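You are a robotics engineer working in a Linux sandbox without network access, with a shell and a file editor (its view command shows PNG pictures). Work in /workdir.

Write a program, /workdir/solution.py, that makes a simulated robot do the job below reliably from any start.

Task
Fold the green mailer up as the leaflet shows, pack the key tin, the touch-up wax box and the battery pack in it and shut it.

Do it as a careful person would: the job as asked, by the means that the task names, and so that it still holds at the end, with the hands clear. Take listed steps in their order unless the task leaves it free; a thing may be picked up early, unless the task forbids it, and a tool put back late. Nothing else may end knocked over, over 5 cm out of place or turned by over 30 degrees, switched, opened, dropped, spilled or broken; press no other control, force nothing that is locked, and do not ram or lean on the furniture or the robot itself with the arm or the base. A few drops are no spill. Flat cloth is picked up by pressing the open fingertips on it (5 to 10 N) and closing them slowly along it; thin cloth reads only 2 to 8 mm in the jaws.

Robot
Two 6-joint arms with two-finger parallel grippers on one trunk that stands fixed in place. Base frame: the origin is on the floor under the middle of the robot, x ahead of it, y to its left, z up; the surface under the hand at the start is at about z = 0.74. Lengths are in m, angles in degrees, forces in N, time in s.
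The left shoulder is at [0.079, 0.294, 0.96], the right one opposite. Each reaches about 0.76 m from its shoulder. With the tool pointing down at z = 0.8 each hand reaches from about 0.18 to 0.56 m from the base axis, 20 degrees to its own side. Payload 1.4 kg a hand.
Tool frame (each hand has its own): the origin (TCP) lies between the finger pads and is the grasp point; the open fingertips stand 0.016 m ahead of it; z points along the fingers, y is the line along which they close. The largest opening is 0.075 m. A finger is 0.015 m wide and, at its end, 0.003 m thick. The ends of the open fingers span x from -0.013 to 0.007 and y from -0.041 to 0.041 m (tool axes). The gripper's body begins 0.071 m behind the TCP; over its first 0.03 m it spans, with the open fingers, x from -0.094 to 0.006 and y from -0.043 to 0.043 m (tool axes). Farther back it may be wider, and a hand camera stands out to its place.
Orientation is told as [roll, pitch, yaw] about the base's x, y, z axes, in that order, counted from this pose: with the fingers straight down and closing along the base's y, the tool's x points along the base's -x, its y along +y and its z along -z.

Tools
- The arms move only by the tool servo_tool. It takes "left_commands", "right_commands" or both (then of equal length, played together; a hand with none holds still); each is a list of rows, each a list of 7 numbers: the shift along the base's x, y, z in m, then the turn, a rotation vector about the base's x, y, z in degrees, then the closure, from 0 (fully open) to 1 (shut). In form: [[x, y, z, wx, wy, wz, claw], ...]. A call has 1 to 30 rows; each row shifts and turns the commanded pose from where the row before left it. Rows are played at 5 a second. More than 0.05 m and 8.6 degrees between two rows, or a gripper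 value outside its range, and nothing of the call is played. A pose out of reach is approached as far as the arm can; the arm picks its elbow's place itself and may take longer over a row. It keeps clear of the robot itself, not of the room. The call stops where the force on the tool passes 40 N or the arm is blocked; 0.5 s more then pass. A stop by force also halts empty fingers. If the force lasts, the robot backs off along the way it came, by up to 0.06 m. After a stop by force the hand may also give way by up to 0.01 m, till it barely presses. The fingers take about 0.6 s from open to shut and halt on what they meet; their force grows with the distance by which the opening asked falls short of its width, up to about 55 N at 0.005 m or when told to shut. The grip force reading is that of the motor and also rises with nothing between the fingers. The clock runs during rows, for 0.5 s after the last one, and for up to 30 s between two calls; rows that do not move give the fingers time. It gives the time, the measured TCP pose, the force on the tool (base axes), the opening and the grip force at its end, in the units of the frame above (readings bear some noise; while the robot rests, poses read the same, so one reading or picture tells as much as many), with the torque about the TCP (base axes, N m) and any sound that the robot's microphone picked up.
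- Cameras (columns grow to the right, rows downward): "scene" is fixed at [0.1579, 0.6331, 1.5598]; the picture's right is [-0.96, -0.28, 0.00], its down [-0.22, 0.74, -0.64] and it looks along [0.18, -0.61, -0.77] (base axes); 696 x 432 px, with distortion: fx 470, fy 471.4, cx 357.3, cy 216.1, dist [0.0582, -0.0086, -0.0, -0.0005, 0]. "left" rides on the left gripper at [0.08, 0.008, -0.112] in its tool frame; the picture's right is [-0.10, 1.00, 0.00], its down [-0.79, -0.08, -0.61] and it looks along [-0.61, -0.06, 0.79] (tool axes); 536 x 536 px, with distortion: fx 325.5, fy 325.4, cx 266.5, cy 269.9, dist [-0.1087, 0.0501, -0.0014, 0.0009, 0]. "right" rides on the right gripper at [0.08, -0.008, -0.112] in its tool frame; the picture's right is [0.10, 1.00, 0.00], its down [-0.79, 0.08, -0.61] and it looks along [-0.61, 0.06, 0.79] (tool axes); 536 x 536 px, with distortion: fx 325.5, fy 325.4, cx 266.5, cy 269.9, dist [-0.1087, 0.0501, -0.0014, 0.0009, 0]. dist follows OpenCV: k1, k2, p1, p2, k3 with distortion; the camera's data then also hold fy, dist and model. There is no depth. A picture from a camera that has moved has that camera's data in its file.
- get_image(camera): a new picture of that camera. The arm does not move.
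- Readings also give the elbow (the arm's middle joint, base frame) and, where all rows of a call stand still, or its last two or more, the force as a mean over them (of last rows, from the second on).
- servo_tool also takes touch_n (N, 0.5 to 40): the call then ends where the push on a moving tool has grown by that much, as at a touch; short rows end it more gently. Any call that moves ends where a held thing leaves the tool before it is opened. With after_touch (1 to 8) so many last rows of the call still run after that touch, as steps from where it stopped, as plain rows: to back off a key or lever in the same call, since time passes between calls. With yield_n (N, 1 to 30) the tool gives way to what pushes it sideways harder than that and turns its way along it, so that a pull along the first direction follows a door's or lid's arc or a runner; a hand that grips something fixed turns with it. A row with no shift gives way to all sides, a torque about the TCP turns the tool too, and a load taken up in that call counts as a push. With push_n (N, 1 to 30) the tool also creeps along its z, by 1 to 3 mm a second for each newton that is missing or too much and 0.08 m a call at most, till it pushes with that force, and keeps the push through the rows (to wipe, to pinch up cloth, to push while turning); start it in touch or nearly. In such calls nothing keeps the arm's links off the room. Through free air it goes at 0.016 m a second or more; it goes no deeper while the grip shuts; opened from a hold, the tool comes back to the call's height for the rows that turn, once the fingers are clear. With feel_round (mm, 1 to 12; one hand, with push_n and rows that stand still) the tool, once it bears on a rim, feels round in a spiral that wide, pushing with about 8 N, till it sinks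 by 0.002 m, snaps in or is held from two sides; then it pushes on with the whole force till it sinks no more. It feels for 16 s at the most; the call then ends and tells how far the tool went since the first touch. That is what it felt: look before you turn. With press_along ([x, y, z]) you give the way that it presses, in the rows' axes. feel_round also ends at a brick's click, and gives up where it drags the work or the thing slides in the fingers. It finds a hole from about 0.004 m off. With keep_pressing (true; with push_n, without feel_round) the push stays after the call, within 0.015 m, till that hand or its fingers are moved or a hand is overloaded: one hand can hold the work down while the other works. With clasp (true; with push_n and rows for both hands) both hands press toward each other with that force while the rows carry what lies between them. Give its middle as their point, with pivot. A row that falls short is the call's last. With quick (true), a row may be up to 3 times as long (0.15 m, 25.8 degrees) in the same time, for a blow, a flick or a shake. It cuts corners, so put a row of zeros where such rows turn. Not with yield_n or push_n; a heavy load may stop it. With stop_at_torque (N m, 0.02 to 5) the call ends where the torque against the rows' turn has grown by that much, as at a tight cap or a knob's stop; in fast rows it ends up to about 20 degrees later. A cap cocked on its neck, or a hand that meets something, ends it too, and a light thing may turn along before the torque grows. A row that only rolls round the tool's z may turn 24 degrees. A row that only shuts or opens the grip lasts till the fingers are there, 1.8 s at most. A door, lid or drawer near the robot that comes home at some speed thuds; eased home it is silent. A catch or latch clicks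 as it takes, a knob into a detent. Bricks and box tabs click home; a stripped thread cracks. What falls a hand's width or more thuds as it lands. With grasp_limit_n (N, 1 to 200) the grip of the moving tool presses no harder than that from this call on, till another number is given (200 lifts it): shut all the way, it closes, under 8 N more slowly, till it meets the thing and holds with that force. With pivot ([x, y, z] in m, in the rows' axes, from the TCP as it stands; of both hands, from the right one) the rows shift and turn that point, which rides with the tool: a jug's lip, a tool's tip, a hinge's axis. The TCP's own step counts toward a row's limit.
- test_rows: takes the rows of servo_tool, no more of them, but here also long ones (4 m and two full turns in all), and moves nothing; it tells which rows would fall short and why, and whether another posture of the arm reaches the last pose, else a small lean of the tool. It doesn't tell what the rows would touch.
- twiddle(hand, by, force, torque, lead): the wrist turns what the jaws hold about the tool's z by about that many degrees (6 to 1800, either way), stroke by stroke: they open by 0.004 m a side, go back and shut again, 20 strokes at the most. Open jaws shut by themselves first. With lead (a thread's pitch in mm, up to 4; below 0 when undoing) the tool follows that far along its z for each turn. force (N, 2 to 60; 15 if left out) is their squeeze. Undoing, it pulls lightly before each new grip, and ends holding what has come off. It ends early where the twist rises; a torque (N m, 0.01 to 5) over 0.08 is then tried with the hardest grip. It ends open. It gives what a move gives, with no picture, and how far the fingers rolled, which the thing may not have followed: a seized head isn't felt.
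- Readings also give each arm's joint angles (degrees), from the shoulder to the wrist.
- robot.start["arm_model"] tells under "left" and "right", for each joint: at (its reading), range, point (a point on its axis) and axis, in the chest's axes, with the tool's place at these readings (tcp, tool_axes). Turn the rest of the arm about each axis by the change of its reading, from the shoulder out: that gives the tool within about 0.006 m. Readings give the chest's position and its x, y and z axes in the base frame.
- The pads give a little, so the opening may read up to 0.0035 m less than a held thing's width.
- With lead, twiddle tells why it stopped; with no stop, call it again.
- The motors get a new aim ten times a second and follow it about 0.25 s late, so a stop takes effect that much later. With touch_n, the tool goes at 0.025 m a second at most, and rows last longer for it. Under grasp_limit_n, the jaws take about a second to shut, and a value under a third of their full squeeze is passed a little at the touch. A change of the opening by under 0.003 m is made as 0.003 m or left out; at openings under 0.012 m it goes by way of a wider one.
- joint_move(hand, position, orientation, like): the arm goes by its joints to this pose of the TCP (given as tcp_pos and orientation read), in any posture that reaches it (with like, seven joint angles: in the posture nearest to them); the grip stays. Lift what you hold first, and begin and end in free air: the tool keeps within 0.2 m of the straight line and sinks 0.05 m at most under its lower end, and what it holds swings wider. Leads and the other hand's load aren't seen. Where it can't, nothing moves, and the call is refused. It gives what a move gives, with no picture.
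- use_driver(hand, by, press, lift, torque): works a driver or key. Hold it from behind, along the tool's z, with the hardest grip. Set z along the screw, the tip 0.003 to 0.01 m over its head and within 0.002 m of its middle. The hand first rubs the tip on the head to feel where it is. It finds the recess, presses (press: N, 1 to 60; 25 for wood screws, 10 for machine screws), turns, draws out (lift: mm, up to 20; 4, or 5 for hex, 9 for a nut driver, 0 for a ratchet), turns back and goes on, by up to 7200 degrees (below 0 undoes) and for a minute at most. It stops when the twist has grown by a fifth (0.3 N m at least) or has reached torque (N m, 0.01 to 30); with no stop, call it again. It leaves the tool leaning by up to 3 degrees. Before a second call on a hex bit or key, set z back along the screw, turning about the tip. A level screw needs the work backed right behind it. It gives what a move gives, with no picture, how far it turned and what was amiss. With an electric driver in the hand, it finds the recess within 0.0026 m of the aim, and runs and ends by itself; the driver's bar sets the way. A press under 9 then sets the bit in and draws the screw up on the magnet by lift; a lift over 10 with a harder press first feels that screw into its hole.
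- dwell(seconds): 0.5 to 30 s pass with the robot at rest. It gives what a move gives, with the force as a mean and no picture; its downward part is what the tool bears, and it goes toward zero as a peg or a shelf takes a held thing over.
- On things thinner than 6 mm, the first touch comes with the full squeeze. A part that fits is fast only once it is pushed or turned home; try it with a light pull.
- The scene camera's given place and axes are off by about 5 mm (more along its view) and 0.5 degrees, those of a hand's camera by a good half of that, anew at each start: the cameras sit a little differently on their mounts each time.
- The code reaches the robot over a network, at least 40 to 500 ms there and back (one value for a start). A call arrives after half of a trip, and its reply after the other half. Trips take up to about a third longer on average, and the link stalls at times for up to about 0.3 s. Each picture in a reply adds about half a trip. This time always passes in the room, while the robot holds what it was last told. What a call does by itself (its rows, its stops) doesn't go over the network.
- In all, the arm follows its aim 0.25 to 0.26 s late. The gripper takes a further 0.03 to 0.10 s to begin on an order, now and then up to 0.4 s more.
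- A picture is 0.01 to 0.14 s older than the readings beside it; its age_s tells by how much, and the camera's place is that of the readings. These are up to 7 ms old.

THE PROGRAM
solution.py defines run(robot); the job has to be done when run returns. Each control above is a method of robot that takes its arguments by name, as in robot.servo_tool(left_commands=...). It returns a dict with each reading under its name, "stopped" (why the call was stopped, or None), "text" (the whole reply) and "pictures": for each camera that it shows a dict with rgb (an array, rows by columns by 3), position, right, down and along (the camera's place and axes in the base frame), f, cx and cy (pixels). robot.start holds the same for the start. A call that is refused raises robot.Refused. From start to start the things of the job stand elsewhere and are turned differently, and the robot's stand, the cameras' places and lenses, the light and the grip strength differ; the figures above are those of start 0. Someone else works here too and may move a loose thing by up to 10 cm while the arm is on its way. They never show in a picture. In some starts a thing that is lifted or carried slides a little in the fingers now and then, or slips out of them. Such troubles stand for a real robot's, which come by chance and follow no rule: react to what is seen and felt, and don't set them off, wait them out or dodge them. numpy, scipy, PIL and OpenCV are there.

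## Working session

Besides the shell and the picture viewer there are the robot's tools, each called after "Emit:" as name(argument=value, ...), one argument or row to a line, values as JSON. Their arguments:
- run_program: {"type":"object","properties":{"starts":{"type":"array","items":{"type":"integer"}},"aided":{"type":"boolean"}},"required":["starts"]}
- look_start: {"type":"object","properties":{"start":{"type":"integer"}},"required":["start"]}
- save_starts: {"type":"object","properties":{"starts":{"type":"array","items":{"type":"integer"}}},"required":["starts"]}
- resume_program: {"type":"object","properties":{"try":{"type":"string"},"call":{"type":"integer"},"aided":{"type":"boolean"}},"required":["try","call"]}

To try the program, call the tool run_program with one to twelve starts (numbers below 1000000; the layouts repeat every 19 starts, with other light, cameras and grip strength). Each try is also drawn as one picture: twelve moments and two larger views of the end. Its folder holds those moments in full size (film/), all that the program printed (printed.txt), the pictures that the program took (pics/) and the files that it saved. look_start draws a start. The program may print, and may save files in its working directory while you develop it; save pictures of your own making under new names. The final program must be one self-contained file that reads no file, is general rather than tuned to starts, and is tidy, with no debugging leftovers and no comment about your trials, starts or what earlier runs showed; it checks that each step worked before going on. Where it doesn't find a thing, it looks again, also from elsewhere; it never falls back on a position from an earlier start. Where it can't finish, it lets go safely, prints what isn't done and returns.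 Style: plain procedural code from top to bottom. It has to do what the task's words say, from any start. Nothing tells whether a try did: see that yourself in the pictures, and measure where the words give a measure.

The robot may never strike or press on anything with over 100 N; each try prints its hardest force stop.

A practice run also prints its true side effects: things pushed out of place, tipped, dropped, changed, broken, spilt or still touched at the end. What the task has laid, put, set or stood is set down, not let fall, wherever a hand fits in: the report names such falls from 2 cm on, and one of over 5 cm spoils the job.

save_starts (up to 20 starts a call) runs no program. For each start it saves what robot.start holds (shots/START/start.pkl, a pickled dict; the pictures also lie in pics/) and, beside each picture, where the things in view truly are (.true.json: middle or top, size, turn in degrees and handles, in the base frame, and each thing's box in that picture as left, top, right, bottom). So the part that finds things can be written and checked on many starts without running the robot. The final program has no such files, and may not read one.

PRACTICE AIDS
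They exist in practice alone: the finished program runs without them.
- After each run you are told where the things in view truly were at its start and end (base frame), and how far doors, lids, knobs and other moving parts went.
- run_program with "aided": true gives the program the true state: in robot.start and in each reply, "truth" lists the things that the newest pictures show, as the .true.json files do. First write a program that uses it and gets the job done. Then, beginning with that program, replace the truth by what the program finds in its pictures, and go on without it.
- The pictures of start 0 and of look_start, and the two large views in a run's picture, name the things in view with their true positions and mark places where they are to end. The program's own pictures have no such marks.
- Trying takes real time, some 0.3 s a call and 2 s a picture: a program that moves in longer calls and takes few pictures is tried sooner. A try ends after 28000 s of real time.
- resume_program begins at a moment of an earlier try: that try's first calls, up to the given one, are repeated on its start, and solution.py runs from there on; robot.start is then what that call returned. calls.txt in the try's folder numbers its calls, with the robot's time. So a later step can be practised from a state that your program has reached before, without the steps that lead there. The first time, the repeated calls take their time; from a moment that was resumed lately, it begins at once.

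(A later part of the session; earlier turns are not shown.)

```bash
cd /workdir/src; cat d_motion.py f_fold.py
```

```text
# ---------------------------------------------------------------- moving

STIFFNESS = vec(5200, 5200, 4000, 330, 300, 170)


def begin(robot):
    S.robot, S.reply = robot, robot.start
    S.aim = {h: read_pose(robot.start, h) for h in HANDS}
    S.gap = {h: OPENING for h in HANDS}
    S.clicks, S.carried = 0, None
    begin_estimate()


def pad(sign, gap):
    """The end of one finger's pad, in the tool's frame."""
    return vec(0, sign * gap / 2, 16)


def at(point, R, tip=TIP):
    """The TCP pose that puts a point of the tool at a point of the mailer's frame."""
    origin, axes = mailer_frame()
    return origin + axes @ (np.asarray(point, float) - R @ tip), axes @ R


def pushing(h, point, R, force, tip=TIP):
    """The pose to ask of the soft joints, so that the tool stands at the point and pushes with this force."""
    p, R = at(point, R, tip)
    q, spare = arm_angles(h, p, R)
    if spare < -3:
        raise Trouble("a place is out of the %s hand's reach" % h)
    _, _, points, axes = arm_chain(h, q)
    return arm_pose(h, q + np.cross(axes, p + R @ tip - points) @ mailer_frame()[1] @ force / STIFFNESS)


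def true_pose(h):
    q = arm_angles(h, *read_pose(S.reply, h))[0]
    return arm_pose(h, q + joint_error(h, q))


def tip_place(h, tip=TIP):
    """Where a point of the tool is, in the mailer's frame."""
    p, R = true_pose(h)
    origin, axes = mailer_frame()
    return axes.T @ (p + R @ tip - origin)


def aim_for(h, pose):
    q = arm_angles(h, *pose)[0]
    q, spare = arm_angles(h, *arm_pose(h, q - joint_error(h, q)))
    if spare < 0.5 or arm_angles(h, *pose)[1] < -3:
        raise Trouble("a place is out of the %s hand's reach" % h)
    return arm_pose(h, q)


def ease(h, pose, gap=OPENING):
    """How far a pose is from the end of the arm's range, and from the plate on the robot's chest."""
    q, spare = arm_angles(h, *pose)
    points = np.vstack(arm_parts(h, q, gap)[:5])
    plate = np.hypot(np.maximum(points[:, 0] - 165, 0), np.maximum(np.abs(points[:, 2] - 822) - 23, 0)).min()
    return min(spare, plate - 22)


def leaned(h, pose, tip=TIP):
    """The pose with the tool leaning about its tip, as far as the arm needs to reach there with ease."""
    p, R = pose
    point = p + R @ tip
    axis = unit(np.cross(point - [60, 300 * SIDE[h], 0], [0, 0, 1]))
    for lean in range(0, 70, 3):
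        tilted = turn(axis * lean) @ R
        if arm_angles(h, point - tilted @ tip, tilted)[1] > 9:
            return point - tilted @ tip, tilted
    return pose


def line(h, poses, step=30.0):
    """Rows along straight lines through the poses. A pose may carry the jaws' gap as a third item."""
    rows = [(*S.aim[h], S.gap[h])]
    for pose in poses:
        rows += steps(rows[-1], (*aim_for(h, pose[:2]), pose[2] if len(pose) > 2 else rows[-1][2]), step)
    return rows[1:]


def arc(h, pose, gap=None):
    """Rows along which all joints turn evenly to the pose."""
    q0, q1 = arm_angles(h, *S.aim[h])[0], arm_angles(h, *aim_for(h, pose))[0]
    fine = [arm_pose(h, q0 + (q1 - q0) * k / 8) for k in range(9)]
    count = int(8 * max(max(np.linalg.norm(a[0] - b[0]) / 40, np.linalg.norm(turn_of(a[1] @ b[1].T)) / 8)
                        for a, b in zip(fine, fine[1:]))) + 1
    return [(*arm_pose(h, q0 + (q1 - q0) * k / count), S.gap[h] if gap is None else gap) for k in range(1, count + 1)]


def steps(start, end, step=45.0, swivel=8.0):
    """Rows along the straight line between two poses with their gaps."""
    (p0, R0, gap0), (p1, R1, gap1) = start, end
    w = turn_of(R1 @ R0.T)
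    count = int(max(np.linalg.norm(p1 - p0) / step, np.linalg.norm(w) / swivel)) + 1
    return [(p0 + (p1 - p0) * k, turn(w * k) @ R0, gap0 + (gap1 - gap0) * k) for k in np.arange(1, count + 1) / count]


def play(paths, **options):
    """Plays rows for one hand or both. Tells whether all of them were played. Card that slips between the
    jaws stops a call like a lost thing; unless a thing is carried, the rows then go on."""
    while any(paths.values()):
        count, commands = min(30, max(len(rows) for rows in paths.values())), {}
        for h, rows in paths.items():
            commands[h + "_commands"] = []
            for p1, R1, gap in (rows + [rows[-1]] * count)[:count]:
                p0, R0 = S.aim[h]
                row = [*(p1 - p0) / 1000, *turn_of(R1 @ R0.T), np.clip(1 - gap / OPENING, 0, 1)]
                commands[h + "_commands"].append([float(value) for value in row])
                S.aim[h], S.gap[h] = (p1, R1), gap
        S.reply = S.robot.servo_tool(**commands, **options)
        stop = S.reply["stopped"] or ""
        S.clicks += str(S.reply.get("heard")).count("click")
        if stop or any("out of reach" in key for key in S.reply):
            for h in paths:
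                S.aim[h] = read_pose(S.reply, h)
            if "left the tool" not in stop or S.carried:
                return False
            row = re.search(r"row (\d+)", stop)
            done = int(row.group(1)) - 1 if row else count - 1
            paths = {h: rows[min(done, len(rows) - 1):] for h, rows in paths.items()}
            paths = {h: steps((*S.aim[h], rows[0][2]), rows[0]) + rows[1:] for h, rows in paths.items()}
        elif all(len(rows) <= count for rows in paths.values()):
            break
        else:
            paths = {h: rows[min(count, len(rows) - 1):] for h, rows in paths.items()}
    return True


def glide(h, poses, step=30.0, **options):
    return play({h: line(h, poses, step)}, **options)


def swing(h, pose, gap=None):
    return play({h: arc(h, pose, gap)})


def set_gap(h, gap, **options):
    return play({h: [(*S.aim[h], gap)]}, **options)


def sided(h, R):
    """A pose of the left hand, as it is for the left hand or mirrored for the right one."""
    mirror = np.diag([1.0, SIDE[h], 1.0])
    return mirror @ R @ mirror


def rest_pose(h):
    return vec(310, 370 * SIDE[h], 950), sided(h, rz(-20) @ DOWN)


def rest(*hands):
    play({h: arc(h, rest_pose(h)) for h in hands})


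# ---------------------------------------------------------------- folding

CARD = 2 * HALF_CARD
UP = vec(0, 0, 1)
PALM = vec(6, 0, -71)


def spot(h, x, y, z):
    """A point for the left hand, as it is for the left hand or mirrored for the right one."""
    return vec(x, y * SIDE[h], z)


def slide(h, points, R, tip=TIP, step=30.0, **options):
    return glide(h, [at(point, R, tip) for point in points], step, **options)


def hold(h, point, R, force=22.0):
    """Presses the mailer onto the table with the shut fingers."""
    R = mailer_frame()[1].T @ leaned(h, at(point, R))[1]
    swing(h, at(point + vec(-30, 0, 95), R), 0)
    glide(h, [at(point + vec(-14, 0, 40), R)])
    press(h, point, R, force)


def press(h, point, R, force):
    point = vec(*point[:2], CARD + 3)
    glide(h, [at(point + 9 * UP, R)] + [pushing(h, point, R, -UP * force * k) for k in (0, 0.15, 0.4, 0.7, 1)], 14)
    say(h)
    if S.reply[h + "_contact_force"][2] < 8:
        raise Trouble("the %s hand found nothing to press on" % h)
    may_have_moved(3, 1)


def ease_off(h, *shifts):
    """Takes the push off the tool and moves it on by these shifts in the mailer's frame."""
    p, R = true_pose(h)
    glide(h, [(p, R)] + [(p + mailer_frame()[1] @ shift, R) for shift in shifts], 20)


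def back_out(h, distance=90.0):
    p, R = true_pose(h)
    glide(h, [(p + 2 * UP, R), (p + 10 * UP - distance * R[:, 2], R)], 25)


def pry(h, edge, out, length, R, finger, top, preload=25.0, gap=46.0):
    """Presses one pad against the edge of a flat panel and carries the edge up by friction, which leaves the
    panel standing open a little."""
    tip = pad(finger, gap)
    swing(h, at(edge + 8 * out + 60 * UP, R, tip), gap)
    slide(h, [edge + 8 * out + 14 * UP], R, tip)
    may_have_moved(1.5, 0.5)
    look(h)
    slide(h, [edge + 5 * out + 5 * UP, edge + 5 * out - 4 * UP], R, tip, 5)
    say(h, tip)
    slide(h, [edge + out * (5 - (preload + 5) * k / 6) + UP * (k / 2 - 4) for k in range(1, 7)], R, tip)
    say(h, tip)
    path = [edge - out * preload + UP * z for z in np.arange(-0.3, 3.5, 0.7)]
    path += [edge + out * (length * (np.cos(a * RAD) - 1) - preload) + UP * length * np.sin(a * RAD)
             for a in np.linspace(6, top, 13)]
    slide(h, path, R, tip)
    say(h, tip); peek(h)
    ease_off(h, 0.6 * length * out - 0.1 * length * UP, 0.6 * length * out + 30 * UP)
    may_have_moved(5, 2)


def side_poses(h):
    """Tool axes for the hand that pries the side wall on its side, and for the other hand, which holds the blank."""
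    return sided(h, rx(-16) @ DOWN), sided(h, ry(-10) @ rx(40) @ DOWN)


def raise_handle(h):
    """Bends up the inner wall of one side."""
    R, holding = side_poses(h)
    hold(OTHER[h], spot(h, 0, 118, 0), holding, 15)
    pry(h, spot(h, 0, 229.6, 0), spot(h, 0, 1, 0), 65, R, SIDE[h], 65)
    expect(h + " inner", 0, 4)
    look(h, {h + " top": (-3, 50)})
    if angle(h + " top") + angle(h + " inner") < 15:
        raise Trouble("no handle")


def take_handle(h):
    """Stands the inner wall upright between the jaws and grips it."""
    R, outer = sided(h, rx(-25) @ DOWN), pad(SIDE[h], OPENING)
    end = on_panel(h + " inner", spot(h, 0, 229.6, 0))
    start = spot(h, 22, abs(end[1]) + 12, 0)
    swing(h, at(start + 80 * UP, R, outer), OPENING)
    slide(h, [start + 8 * UP], R, outer)
    glide(h, [(*at(spot(h, 22, y, z), R, pad(SIDE[h], gap)), gap) for y, z, gap in ((202, 9, 50), (178, 15, 10))], 8)
    set_gap(h, 0, grasp_limit_n=200)
    expect(h + " top", 20, 12)
    expect(h + " inner", 45, 12)


def tilted(point, tilt, pivot=-122.0):
    """A point of the blank, when the blank is tilted up about a line across it."""
    return vec(pivot, 0, 0) + ry(-tilt) @ (point - vec(pivot, 0, 0))


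def handle_pose(h, tilt, slope=65):
    """The hand's pose on the handle, for a tilt of the blank and a slope of the handle."""
    R = sided(h, rx(slope - 90) @ DOWN)
    return at(tilted(spot(h, 22, 166.5, 3) - 16 * R[:, 2], tilt), ry(-tilt) @ R)


def move_by_handle(h, goal, tilt):
    """Slides the mailer to the goal by the gripped wall and tilts its far end up on the way."""
    start, poses = S.x[PLACE].copy(), []
    for k in np.linspace(0.1, 1, 10):
        S.x[PLACE] = start + (goal - start) * k
        poses.append(handle_pose(h, tilt * k))
    glide(h, poses, 12)


def drop_handle(h, tilt):
    p, R = handle_pose(h, tilt, 45)
    glide(h, [(p, R), (p, R, 20), (p - 15 * R[:, 2], R, 40), (p - 80 * R[:, 2], R)], 12)
    expect(h + " top", 2, 2)
    expect(h + " inner", 33, 5)


def lid_axes(h, point, slope):
    """Tool axes with which the flat side of the shut fingers lies under the lid."""
    spin = max(min(slope - 90, 0), -np.interp(point[2], (55, 115), (5, 65)))
    return sided(h, rz(5) @ rx(-np.interp(slope, (90, 122, 145), (75, 58, 34))) @ DOWN @ rz(spin))


def lid_pose(h, point, slope):
    return at(point, lid_axes(h, point, slope))


def polar(h, hinge, slope, radius, y):
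    """A point at this slope and distance from a hinge across the blank."""
    return spot(h, hinge + radius * np.cos(slope * RAD), y, HALF_CARD + radius * np.sin(slope * RAD))


def across(h, back, aside):
    """Tool axes with the jaws closing along the mailer's x, leaning toward the robot and to the hand's side."""
    return sided(h, ry(-back) @ rx(-aside) @ rz(-90) @ DOWN)


def prop_lid(h, goal):
    """Brings the blank to the goal and leaves it tilted, with its lid on the other hand's fingers."""
    o = OTHER[h]
    take_handle(h)
    move_by_handle(h, goal, 32)
    say(h); peek(h)
    swing(o, lid_pose(o, spot(o, 150, 190, 100), 90), 0)
    glide(o, [lid_pose(o, spot(o, x, y, z), 28) for x, y, z in ((150, 175, 55), (150, 68, 55), (135, 68, 115), (128, 68, 140))], 15)
    say(o); peek('scene')
    drop_handle(h, 32)
    peek('scene')


def crease_front(h):
    """Holds the front wall down while the other hand lifts all the rest."""
    o = OTHER[h]
    hold(h, spot(h, -92, 30, 0), across(h, 14, 12))
    peek(h, 'scene')
    glide(o, [lid_pose(o, polar(o, -59, a, 235, 68), a + 10) for a in range(36, 85, 6)], 15)
    say(o); peek('scene')
    glide(o, [lid_pose(o, polar(o, -59, a, 235, 68), a + 10) for a in range(78, 29, -6)], 20)
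    back_out(h, 80)
    peek('scene')


def crease_moment(angle, rest=0.0):
    """What the crease of the front or back wall takes to be bent to an angle from where it rests, in N mm.
    Far over, the ears bear on the side walls and add to it."""
    return 10.5 * np.clip(angle - rest, 0, 20 + 0.38 * (angle - 20)) + np.interp(angle, (138, 150), (0, 250))


def press_base(h):
    """Presses the tilted base flat, which bends the back wall up over the other hand's fingers."""
    hold(h, spot(h, -16, 45, 0), across(h, 24, 20))
    may_have_moved(10, 3)
    expect("back", 52, 6)
    expect("front", 36, 4)
    expect("lid", 6, 4)
    expect(OTHER[h] + " wing", 10, 6)


def slope_of(h, hinge, tip=TIP):
    x, _, z = tip_place(h, tip)
    return np.arctan2(z - 7, x - hinge) / RAD


def sweep_lid(h, first, most, last):
    """Pushes the lid over the base from behind, and lets it come back."""
    def pose(a, moment):
        radius = np.interp(a, (60, 105, 122, 138), (135, 120, 90, 54))
        point = polar(h, 59, a + np.interp(a, (118, 138), (3, -6)), radius, 60)
        way = ry(-a) @ vec(-np.interp(a, (110, 140), (0, 0.3)), 0, 1)
        return pushing(h, point, lid_axes(h, point, a), way * moment / radius)

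    glide(h, [pose(a, crease_moment(a, first - 10)) for a in np.arange(most, first, -4)[::-1]], 14)
    say(h, tag=f'{slope_of(h, 59):.0f}'); peek('scene')
    for more in (250, 500):
        if most > 140 and slope_of(h, 59) < most - 2:
            glide(h, [pose(most, crease_moment(most) + more)], 4)
            say(h, tag=f'{slope_of(h, 59):.0f}'); peek('scene')
    glide(h, [pose(a, 0.6 * crease_moment(a, 0.62 * (most - 20))) for a in np.arange(last, most, 7)[::-1]], 20)


def press_handle(h):
    R = sided(h, rx(-25) @ DOWN)
    glide(h, [pushing(h, spot(h, 22, 166.5, 3) - 16 * R[:, 2], R, -UP * force) for force in (0, 8, 16, 24)], 12)


def fold_back(h, most):
    """Sweeps the lid far over the base with the other hand, so that the back wall springs back to upright."""
    o = OTHER[h]
    sweep_lid(o, angle("back"), 102, 42)
    expect("back", 51, 6)
    expect("lid", 2, 3)
    back_out(h, 80)
    may_have_moved(3, 1)
    look(h)
    take_handle(h)
    press_handle(h)
    say(h); peek(h)
    sweep_lid(o, 51, most, 66)
    may_have_moved(3, 1)
    expect("lid", 4, 6)
    expect(o + " wing", 3, 4)
    look(h, {"back": (60, 110)})
    glide(o, [at(polar(o, 59, 62, 135, 200), lid_axes(o, 110 * UP, 90))], 18)
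    drop_handle(h, 0)
    rest(*HANDS)
    may_have_moved(4, 2)
    look("scene")


def fold_front(h, most):
    """Sweeps the front wall far over the base, so that it springs back to upright."""
    o, start, R, tip = OTHER[h], angle("front"), across(h, 20, 33), pad(-SIDE[h], 30)

    def pose(a, moment, away=0.0):
        radius = np.interp(a, (70, 160), (53, 47))
        point = polar(h, -59, 180 - a, radius, 45) if a > 70 else polar(h, -59, 180 - a, 63, 48) + 10 * R[:, 2]
        normal = vec(np.sin(a * RAD), 0, np.cos(a * RAD))
        return pushing(h, point - normal * HALF_CARD - vec(away, 0, 0), R, normal * moment / radius, tip)

    hold(o, spot(o, 25, 55, 0), across(o, 16, 30), 25)
    p, axes = pose(start, 0, 14)
    swing(h, (p + 60 * UP, axes), 30)
    look(h)
    glide(h, [pose(start, 0, 14)] + [pose(a, crease_moment(a, start)) for a in np.linspace(start, most, 21)], 12)
    expect("front", 85, 5)
    say(h, tip, f'{180 - slope_of(h, -59, tip):.0f}'); peek(h)
    p, axes = pose(72, 0, 6)
    glide(h, [pose(a, 0.6 * crease_moment(a, 90)) for a in np.linspace(most - 10, 80, 8)] + [(p, axes), (p + 60 * UP, axes)], 14)
    may_have_moved(6, 2)
    look(h, {"front": (40, 110)})
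    back_out(o)


def upright(h, back=25.0, aside=0.0):
    """Tool axes with the jaws closing along the mailer's y, leaning away from the lid and to the hand's side."""
    return sided(h, rx(-aside) @ ry(-back) @ DOWN)


def fold_ears(h, most=142.0):
    """Sweeps the two ears of one side far in, so that they spring back to about square. The finger's height
    keeps the wall short of upright meanwhile, or the ear would dig into the card below it."""
    for wall, s, back, aside in (("front", -1, 10, 36), ("back", 1, 20, 51)):
        ear = "%s %s ear" % (h, wall)

        def pose(e, force, slope, radius=45.0, away=0.0):
            angles = {ear: e, wall: slope}
            point, behind = (on_panel(ear, spot(h, s * 89, 95.1 + radius, -d - away), angles) for d in (7, 8))
            R = across(h, back, np.interp(e, (60, 115), (aside, 33)))
            return pushing(h, point, R, (point - behind) * force)

        start, slope = min(angle(ear), 0), angle(wall)
        p, axes = pose(start, 0, slope, 75, 19 + 7 * s)
        swing(h, (p + 50 * UP, axes), 0)
        glide(h, [(p, axes), pose(start, 0, slope, 46, 18 + 5 * s)], 14)
        glide(h, [pose(e, np.interp(e - start, (0, 25), (0, 4)), np.interp(e, (20, 80), (87, 80)))
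                  for e in np.linspace(start, most, 15)], 12)
        say(h); peek(h)
        expect(ear, 75, 8)
        p, axes = pose(62, 0, 84, 44, 6)
        glide(h, [pose(e, np.interp(e, (80, most), (0, 3)), 86) for e in np.linspace(most - 12, 72, 6)]
              + [(p, axes), (p + spot(h, -15, 20, 70), axes)], 14)
        may_have_moved(3, 1)
        peek(h)
        look(h, {ear: (45, 105)})


def press_ear(h, wall):
    """Grips an ear and presses it down, which stands its wall upright."""
    s, ear = 1 if wall == "back" else -1, "%s %s ear" % (h, wall)

    def pose(slope, force, e=86, back=0.0):
        R, angles = upright(h, 29 + s * (slope - 70) / 2, 4), {wall: slope, ear: e}
        return pushing(h, on_panel(ear, spot(h, s * 88, 139, 0), angles) - back * R[:, 2], R, -UP * force)

    start = angle(wall)
    glide(h, [(*pose(start, 0, 78, 55), 36), pose(start, 0, 78, 25), pose(start, 0, 80)], 20)
    set_gap(h, 0, grasp_limit_n=30)
    glide(h, [pose(a, force) for a, force in zip(np.linspace(start, 92, 5), (0, 3, 6, 9, 11))], 8)
    say(h); peek(h)


def let_go(h, gap=36.0, distance=50.0):
    p, R = true_pose(h)
    glide(h, [(p, R), (p, R, gap), (p, R), (p + distance * UP, R)], 25)


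def roll_pose(h, y, z, roll, gap, inward=0.0, up=0.0):
    R = upright(h, np.interp(y, (100, 180), (42, 24)), roll)
    return (*pushing(h, spot(h, 24, y, z), R, spot(h, 0, -inward, up), pad(-SIDE[h], gap)), gap)


def raise_side(h):
    """Raises a side wall from under its outer crease and turns its inner half loosely over the ears."""
    glide(h, [roll_pose(h, *row) for row in (
        (170, 30, 45, 0, 1, 1), (157, 51, 42, 0, 1, 1), (143, 67, 40, 20, 1, 1),
        (112, 86, 40, 60), (85, 98, 40, 75), (61, 99, 39, 75), (55, 84, 31, 62), (53, 66, 16, 54), (53, 58, 8, 50))], 8)


def reach_under(h, y):
    swing(h, roll_pose(h, 245, 70, 45, 0)[:2], 0)
    glide(h, [roll_pose(h, 243, 12, 45, 0), roll_pose(h, 190, 9, 45, 0), roll_pose(h, y, 11, 45, 0)], 14)


def lock_side(h):
    """Pinches the two halves of a side wall together and presses their ridge down with the gripper's palm,
    till the tabs click into their slots."""
    S.clicks = 0
    glide(h, [roll_pose(h, *row) for row in ((55, 48, 0, 46), (62, 38, 0, 39), (74, 31, 0, 28), (82, 28, 0, 22))], 5)
    say(h); peek(h)
    set_gap(h, 0, grasp_limit_n=200)
    say(h); peek(h)
    if S.clicks < 2:
        set_gap(h, 0, grasp_limit_n=7)
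    for force in (0, 14, 24, 31, 37, 43, 49):
        if S.clicks > 1 or not glide(h, [pushing(h, spot(h, -39, 95.5, 66), upright(h, 46), -UP * force, PALM)], 6):
            break
        say(h, PALM); peek(h)
    for name in ("outer", "top", "inner", "front ear", "back ear"):
        expect(h + " " + name, 90, 0.5)
    for wall in ("front", "back"):
        expect(wall, 87.5, 1)
    may_have_moved(4, 2)


def side_grip(h, tilt=0.0, force=0.0, above=0.0):
    """The hand's pose on a locked side wall, when the box is tilted about that wall's foot."""
    R, foot = upright(h, 28), spot(h, 0, 99.7, 0)
    lean = sided(h, rx(-tilt))
    return pushing(h, foot + lean @ (spot(h, 5, 95, 26 + above) - foot), lean @ R, -UP * force)


def take_side(h):
    glide(h, [(*side_grip(h, above=55), 40), side_grip(h)], 20)
    set_gap(h, 0, grasp_limit_n=40)
```

```bash
cd /workdir/src; cat c_vision.py e_find.py
```

```text
# ---------------------------------------------------------------- seeing the mailer

def read_pose(reply, h):
    R = Rotation.from_euler("xyz", reply[h + "_orientation"], degrees=True).as_matrix() @ DOWN
    return np.array(reply[h + "_tcp_pos"]) * 1000, R


def make_shot(reply, name):
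    """A picture with its camera's data, its green parts and the arms' readings."""
    data = reply["pictures"][name]
    rgb = cv2.GaussianBlur(data["rgb"].astype(np.float32), (0, 0), 0.8)
    excess = rgb[..., 1] - rgb[..., 0]
    green = np.clip((excess / (rgb[..., 1] + rgb[..., 0] + 8) - 0.02) / 0.09, 0, 1) * (rgb[..., 1] > 0.97 * rgb[..., 2])
    shot = SimpleNamespace(
        name=name, rgb=rgb, excess=excess, green=green.astype(np.float32), lens=data,
        place=np.array(data["position"]) * 1000, axes=np.array([data["right"], data["down"], data["along"]]).T,
        q={h: arm_angles(h, *read_pose(S.reply, h))[0] for h in HANDS},
        gap={h: S.reply[h + "_finger_gap"] * 1000 for h in HANDS})
    if name in HANDS:
        keep = sag_kept(name, shot.q[name])
        i = SAG[name]
        S.x[i] *= keep
        S.cov[i, :] *= keep
        S.cov[:, i] *= keep
        S.cov[i, i] += (1 - keep ** 2) * SAG_SPREAD ** 2 + 0.08 ** 2
        S.seen_at[name] = shot.q[name]
    return shot


def take(name):
    return make_shot(S.robot.get_image(camera=name), name)


def sag_kept(h, q):
    return np.exp(-np.linalg.norm((q - S.seen_at[h]) * [1, 1, 1, 1, 1, 0.5]) / 70)


def joint_error(h, q, x=None):
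    x = S.x if x is None else x
    return x[OFFSET[h]] + x[SAG[h]] * sag_kept(h, q)


def twists(points, axes):
    return np.hstack([np.cross(points, axes), axes]) * RAD


def camera_of(shot, x):
    """The camera's true place and axes, and how each unknown moves it (as a twist)."""
    place, axes, moves = shot.place, shot.axes, np.zeros((len(x), 6))
    if shot.name in HANDS:
        h, q = shot.name, shot.q[shot.name]
        p0, R0 = arm_pose(h, q)
        p1, R1, points, joint_axes = arm_chain(h, q + joint_error(h, q, x))
        place, axes = p1 + R1 @ R0.T @ (place - p0), R1 @ R0.T @ axes
        moves[OFFSET[h]] = twists(points, joint_axes)
        moves[SAG[h]] = moves[OFFSET[h]] * sag_kept(h, q)
    i = MOUNT[shot.name]
    place = place + axes @ x[i[3:]]
    moves[i[:3]], moves[i[3:], :3] = twists(place, axes.T), axes.T
    return place, axes @ turn(x[i[:3]]), moves


def project(shot, camera, points):
    local = (points - camera[0]) @ camera[1]
    u, v = (local[..., k] / np.maximum(local[..., 2], 1) for k in (0, 1))
    k1, k2, p1, p2, k3 = shot.lens["dist"]
    r2 = np.minimum(u * u + v * v, 2.0)
    scale = 1 + r2 * (k1 + r2 * (k2 + r2 * k3))
    return np.stack([shot.lens["f"] * (u * scale + 2 * p1 * u * v + p2 * (r2 + 2 * u * u)) + shot.lens["cx"],
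                     shot.lens["fy"] * (v * scale + 2 * p2 * u * v + p1 * (r2 + 2 * v * v)) + shot.lens["cy"]], -1)


def sample(image, pixels):
    pixels = np.clip(pixels, -9, 9999).astype(np.float32)
    flat = pixels.reshape(len(pixels), -1, 2)
    return cv2.remap(image, flat[..., 0], flat[..., 1], cv2.INTER_LINEAR).reshape(pixels.shape[:-1] + image.shape[2:])


def clear_view(shot):
    """1 where neither arm covers the picture."""
    camera = camera_of(shot, S.x)
    mask = np.ones(shot.green.shape, np.uint8)
    for h in HANDS:
        parts = arm_parts(h, shot.q[h] + joint_error(h, shot.q[h]), shot.gap[h])
        for part in parts[:4] if h == shot.name else parts:
            part = part[(part - camera[0]) @ camera[1][:, 2] > 25]
            if len(part) > 2:
                cv2.fillConvexPoly(mask, cv2.convexHull(np.clip(project(shot, camera, part), -3e3, 3e3).astype(np.int32)), 0)
    return cv2.erode(mask, np.ones((11, 11), np.uint8), borderValue=0).astype(np.float32)


def visible_edges(shot, x, panels):
    """The outline marks of these panels that the camera should see: pixel, outward direction, panel, and how
    each unknown shifts them along that direction."""
    camera = camera_of(shot, x)
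    frames = list(panel_frames(x).values())
    origins, axes = np.array([f[0] for f in frames]), np.array([f[1] for f in frames])
    folded = np.r_[True, x[3:19] > 40]
    use = np.flatnonzero(panels[MARK_PANEL] & folded[MARK_HINGE])
    panel, R = MARK_PANEL[use], axes[MARK_PANEL[use]]
    points = origins[panel] + np.einsum("nij,nj->ni", R[:, :, :2], MARK_AT[use])
    out = np.einsum("nij,nj->ni", R[:, :, :2], MARK_OUT[use])
    rays = camera[0] - points
    facing = (rays * R[:, :, 2]).sum(1) / np.linalg.norm(rays, axis=1)
    points = points + HALF_CARD * np.sign(facing)[:, None] * R[:, :, 2]
    pixels = project(shot, camera, points)
    good = (np.abs(facing) > 0.2) & (-rays @ camera[1][:, 2] > 40) & ((MARK_HINGE[use] == 0) | (facing < 0))
    if good.any():
        good &= sample(shot.clear, pixels) > 0.9
    for i, outline in enumerate(OUTLINES):
        a, b = (points - origins[i]) @ axes[i], (camera[0] - origins[i]) @ axes[i]
        share = a[:, 2] / (a[:, 2] - b[2] + 1e-9)
        hit = (a + (b - a) * share[:, None])[:, :2]
        good &= ~((share > 0) & (share < 1) & (panel != i) & inside(hit, outline, -1.5))
    points, pixels, out, panel, normal = points[good], pixels[good], out[good], panel[good], R[good, :, 2]
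    slopes = np.stack([project(shot, camera, points + 0.1 * e) - pixels for e in np.eye(3)], -1) * 10
    across = np.einsum("nij,nj->ni", slopes, np.cross(normal, out))[:, ::-1] * [1, -1]
    across *= (np.sign(np.einsum("ni,nij,nj->n", across, slopes, out)) / (np.linalg.norm(across, axis=1) + 1e-9))[:, None]
    g = np.einsum("ni,nij->nj", across, slopes)
    lines = np.hstack([g, np.cross(points, g)])
    J = -lines @ camera[2].T
    J[:, :2] = g[:, :2]
    J[:, 2] = lines @ twists(origins[:1], axes[:1, :, 2])[0]
    for i, name in enumerate(NAMES[1:], 1):
        _, point, axis, _ = PANELS[name]
        hinge = twists(origins[i] + axes[i] @ vec(*point, 0), axes[i] @ vec(*axis, 0))
        J[:, ANGLE[name]] = lines @ hinge * CARRIES[i, panel]
    return pixels, across, panel, J


def edge_profile(shot, pixels, across, reach):
    """How much the picture looks like green ending, at each whole pixel from -reach to reach across the edges."""
    path = pixels[:, None] + across[:, None] * np.arange(-reach - 3, reach + 4)[:, None]
    green, excess, clear = sample(shot.green, path), sample(shot.excess, path), sample(shot.clear, path)
    drop = np.minimum(green[:, :-6], green[:, 1:-5]) - np.minimum(green[:, 4:-2], green[:, 5:-1])
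    return np.maximum(drop, 0) * clear[:, 3:-3], excess[:, 2:-4] - excess[:, 4:-2]


def search_edges(shot, panels):
    """The best start for a fit among all estimates that the present uncertainty allows."""
    pixels, across, _, J = visible_edges(shot, S.x, panels)
    if len(J) < 8:
        return S.x
    values, vectors = np.linalg.eigh(S.cov)
    root = vectors * np.sqrt(np.maximum(values, 0))
    _, sizes, ways = np.linalg.svd(J @ root, full_matrices=False)
    root = root @ ways[:max(1, (sizes > 0.15 * np.sqrt(len(J))).sum())].T
    shifts = J @ root
    width = np.median(np.linalg.norm(shifts, axis=1))
    reach = int(np.clip(3 * np.linalg.norm(shifts, axis=1).max(), 6, 90))
    profile = edge_profile(shot, pixels, across, reach)[0]
    tries, rng = np.zeros((1, root.shape[1])), np.random.default_rng(0)
    for spread in (1.2, 0.6, 0.35, 0.2, 0.12, 0.07, 0.04):
        blur = max(1.0, 0.35 * spread * width)
        score = np.minimum(ndimage.gaussian_filter1d(profile, blur, axis=1) * max(1, 0.6 * blur), 1)
        score[:, [0, -1]] = 0
        tries = np.vstack([tries, tries[rng.integers(len(tries), size=1500)] + rng.normal(0, spread, (1500, root.shape[1]))])
        at = np.clip(np.rint(tries @ shifts.T).astype(int) + reach, 0, 2 * reach)
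        total = score[np.arange(len(J)), at].sum(1) - 0.8 * (tries ** 2).sum(1)
        tries = tries[np.argsort(-total)[:25]]
    return S.x + root @ tries[0]


def fit_edges(shot, panels):
    """Fits the estimate to the edges of these panels. Gives it with its covariance, and how many marks of each
    panel were found and were to be seen."""
    x, prior = search_edges(shot, panels), np.linalg.inv(S.cov + 1e-9 * np.eye(len(S.x)))
    for reach in (9, 6, 4, 3):
        pixels, across, panel, J = visible_edges(shot, x, panels)
        if len(J) < 8:
            return S.x, S.cov, np.zeros(len(NAMES)), np.zeros(len(NAMES))
        profile, slope = edge_profile(shot, pixels, across, reach)
        rows, steps = np.arange(len(J)), np.arange(-reach, reach + 1)
        k = np.clip((slope * (profile > 0.45) * np.exp(-0.7 * (steps / reach) ** 2)).argmax(1), 1, 2 * reach - 1)
        before, peak, after = slope[rows, k - 1], slope[rows, k], slope[rows, k + 1]
        found = (profile[rows, k] > 0.45) & (peak >= np.maximum(before, after)) & (peak > 2)
        miss = steps[k] + (after - before) / (2 * np.maximum(2 * peak - before - after, 1e-3)) * found
        step = np.zeros(len(x))
        for _ in range(4):
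            weight = found / (1 + ((miss - J @ step) / (0.35 * reach)) ** 2) / 1.6 ** 2
            information = prior + J.T @ (J * weight[:, None])
            step = np.linalg.solve(information, J.T @ (weight * miss) - prior @ (x - S.x))
        x = x + step
    found &= np.abs(miss - J @ step) < 1.8
    return x, np.linalg.inv(information), np.bincount(panel, found, len(NAMES)), np.bincount(panel, None, len(NAMES))


def scan_hinge(shot, name, low, high, panels):
    """The angle of a hinge at which the picture shows most of the edges that it carries."""
    x, scores = S.x.copy(), []
    values = np.arange(low, high + 0.1, 1.5)
    for x[ANGLE[name]] in values:
        pixels, across, _, _ = visible_edges(shot, x, panels & CARRIES[NAMES.index(name)])
        scores.append((edge_profile(shot, pixels, across, 2)[0].max(1) - 0.15).sum() if len(pixels) else 0)
    return values[np.argmax(scores)], max(scores)


def fit_all(shot, unsure):
    sure = ~CARRIES[[NAMES.index(name) for name in unsure]].any(0)
    if unsure:
        before = S.x.copy()
        S.x = fit_edges(shot, sure)[0].copy()
        for k, (name, (low, high)) in enumerate(unsure.items()):
            later = CARRIES[[NAMES.index(n) for n in list(unsure)[k + 1:]]].any(0)
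            value, score = scan_hinge(shot, name, low, high, ~later)
            if score > 4:
                before[ANGLE[name]] = value
            expect(name, before[ANGLE[name]], 3 if score > 4 else (high - low) / 4)
        S.x = before
    return fit_edges(shot, np.ones(len(NAMES), bool))


def track(shot, unsure=None):
    """Brings the estimate up to date with a picture, also where the mailer has moved more than it should have.
    unsure gives hinges with the ranges to search them in. Tells how many marks of each panel were found and
    how many were to be seen."""
    shot.clear = clear_view(shot)
    x, cov, fits = S.x, S.cov, []
    for shift, yaw in ((0, 0), (10, 3), (30, 8)):
        S.x, S.cov = x.copy(), cov.copy()
        may_have_moved(shift, yaw)
        fit = fit_all(shot, unsure or {})
        fits.append((fit[2].sum() * 0.88 ** len(fits) - 4 * len(fits), fit))
        if shift and max(f[2].sum() / (f[3].sum() + 9) for _, f in fits) > 0.5:
            break
    S.x, S.cov, found, shown = max(fits, key=lambda entry: entry[0])[1]
    return dict(zip(NAMES, found)), dict(zip(NAMES, shown))


def look(name, unsure=None):
    return track(take(name), unsure)


def correct(J, miss, spread):
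    gain = S.cov @ J.T @ np.linalg.inv(J @ S.cov @ J.T + np.eye(len(miss)) * spread ** 2)
    S.x, S.cov = S.x + gain @ miss, S.cov - gain @ J @ S.cov


# ---------------------------------------------------------------- finding the mailer and the hands

MAP_X, MAP_Y = np.arange(-100, 950, 4.0), np.arange(-650, 650, 4.0)


def table_map(shot, image, height=3.0):
    """A picture as seen from straight above, with the mask of what it covers."""
    camera = camera_of(shot, S.x)
    grid = np.stack([*np.meshgrid(MAP_X, MAP_Y, indexing="ij"), np.full((len(MAP_X), len(MAP_Y)), TABLE + height)], -1)
    rays = grid - camera[0]
    pixels = project(shot, camera, grid)
    ahead = rays @ camera[1][:, 2] > 0.6 * np.linalg.norm(rays, axis=-1)
    return sample(image, pixels), sample(clear_view(shot), pixels) * ahead


def match_blank(shots):
    """The place of the flat blank that agrees best with the green in these pictures, and the share that agrees."""
    maps = [table_map(shot, shot.green) for shot in shots]
    cover = sum(seen for _, seen in maps)
    evidence = (sum((2 * green - 1) * seen for green, seen in maps) / np.maximum(cover, 1)).astype(np.float32)
    best = (-1, None)
    for yaw in np.arange(-180, 180, 3.0):
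        shape = np.zeros((161, 161), np.uint8)
        for outline in OUTLINES:
            cv2.fillConvexPoly(shape, np.rint((outline @ rz(yaw)[:2, :2].T / 4 + 80)[:, ::-1]).astype(np.int32), 1)
        kernel = 1.5 * shape.astype(np.float32) - 0.5 * cv2.dilate(shape, np.ones((11, 11), np.uint8))
        score = cv2.filter2D(evidence, -1, kernel, borderType=cv2.BORDER_CONSTANT) / np.abs(kernel).sum()
        i, j = np.unravel_index(score.argmax(), score.shape)
        if score[i, j] > best[0]:
            best = score[i, j], vec(MAP_X[i], MAP_Y[j], yaw)
    return best[1], best[0]


def side_view(h, x):
    return vec(x, 230 * SIDE[h], 930), sided(h, rz(-80) @ rx(0) @ DOWN)


def find_blank():
    rest(*HANDS)
    shots = [take("scene")]
    place, share = match_blank(shots)
    for h in HANDS:
        if share < 0.65:
            swing(h, side_view(h, 380))
            shots.append(take(h))
            rest(h)
            place, share = match_blank(shots)
    if share < 0.4:
        raise Trouble("the flat mailer was not found")
    S.x[PLACE] = place
    track(shots[0])


def find_fingertips(shot):
    """Corrects the camera's place on its mount from where the open fingertips show against the green card."""
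    h = shot.name
    p, R = arm_pose(h, shot.q[h] + joint_error(h, shot.q[h]))
    camera, rows, misses = camera_of(shot, S.x), [], []
    for s in (1, -1):
        tip = p + R @ [6, s * (shot.gap[h] / 2 + 2), 16]
        pixel = project(shot, camera, tip)
        along = unit(pixel - project(shot, camera, tip - R @ [0, 5 * s * 0.3, 5]))
        a, b = np.meshgrid(np.arange(-26, 18, 0.25), np.arange(-22, 22, 0.25), indexing="ij")
        window = pixel + a[..., None] * along + b[..., None] * vec(along[1], -along[0])
        excess = sample(shot.excess, window)
        card = np.median(excess[-20:])
        labels = ndimage.label(excess < (card + np.percentile(excess[:40], 10)) / 2)[0]
        finger = labels == np.argmax(np.bincount(labels[0], minlength=2)[1:]) + 1
        if np.median(sample(shot.green, window)[-20:]) < 0.8 or not finger.any() or a[finger].max() > 16:
            return False
        seen = window[finger & (a > a[finger].max() - 2)].mean(0)
        slopes = np.stack([project(shot, camera, tip + 0.1 * e) - pixel for e in np.eye(3)], -1) * 10
        J = np.zeros((2, len(S.x)))
        J[:, MOUNT[h]] = -np.hstack([slopes, np.cross(tip, slopes)]) @ camera[2][MOUNT[h]].T
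        rows.append(J)
        misses.append(seen - pixel)
    correct(np.vstack(rows), np.concatenate(misses), 0.7)
    return True


def learn_arm(h):
    """Looks at the flat blank from several postures, which shows the errors of the arm's readings."""
    s = SIDE[h]
    middle = vec(np.clip(S.x[0], 300, 390), S.x[1], TABLE)
    for shift, R in (((20, 80, 170), rz(-30) @ ry(-5)), ((0, 80, 120), rz(-80) @ ry(-5)),
                     ((30, 60, 130), rz(-50) @ ry(5) @ rx(-20)), ((10, 60, 100), rz(-50) @ ry(-20) @ rx(15)),
                     ((40, 30, 100), rz(10))):
        swing(h, leaned(h, (middle + vec(*shift) * [1, s, 1], sided(h, R @ DOWN))), OPENING)
        look(h)
    for x in (0, 15, 30):
        swing(h, leaned(h, (vec(np.clip(S.x[0], 285, 420) + x, S.x[1], TABLE + 60), sided(h, rz(-20) @ ry(-8) @ DOWN))))
        shot = take(h)
        found = find_fingertips(shot)
        track(shot)
        if found:
            break
    rest(h)
```

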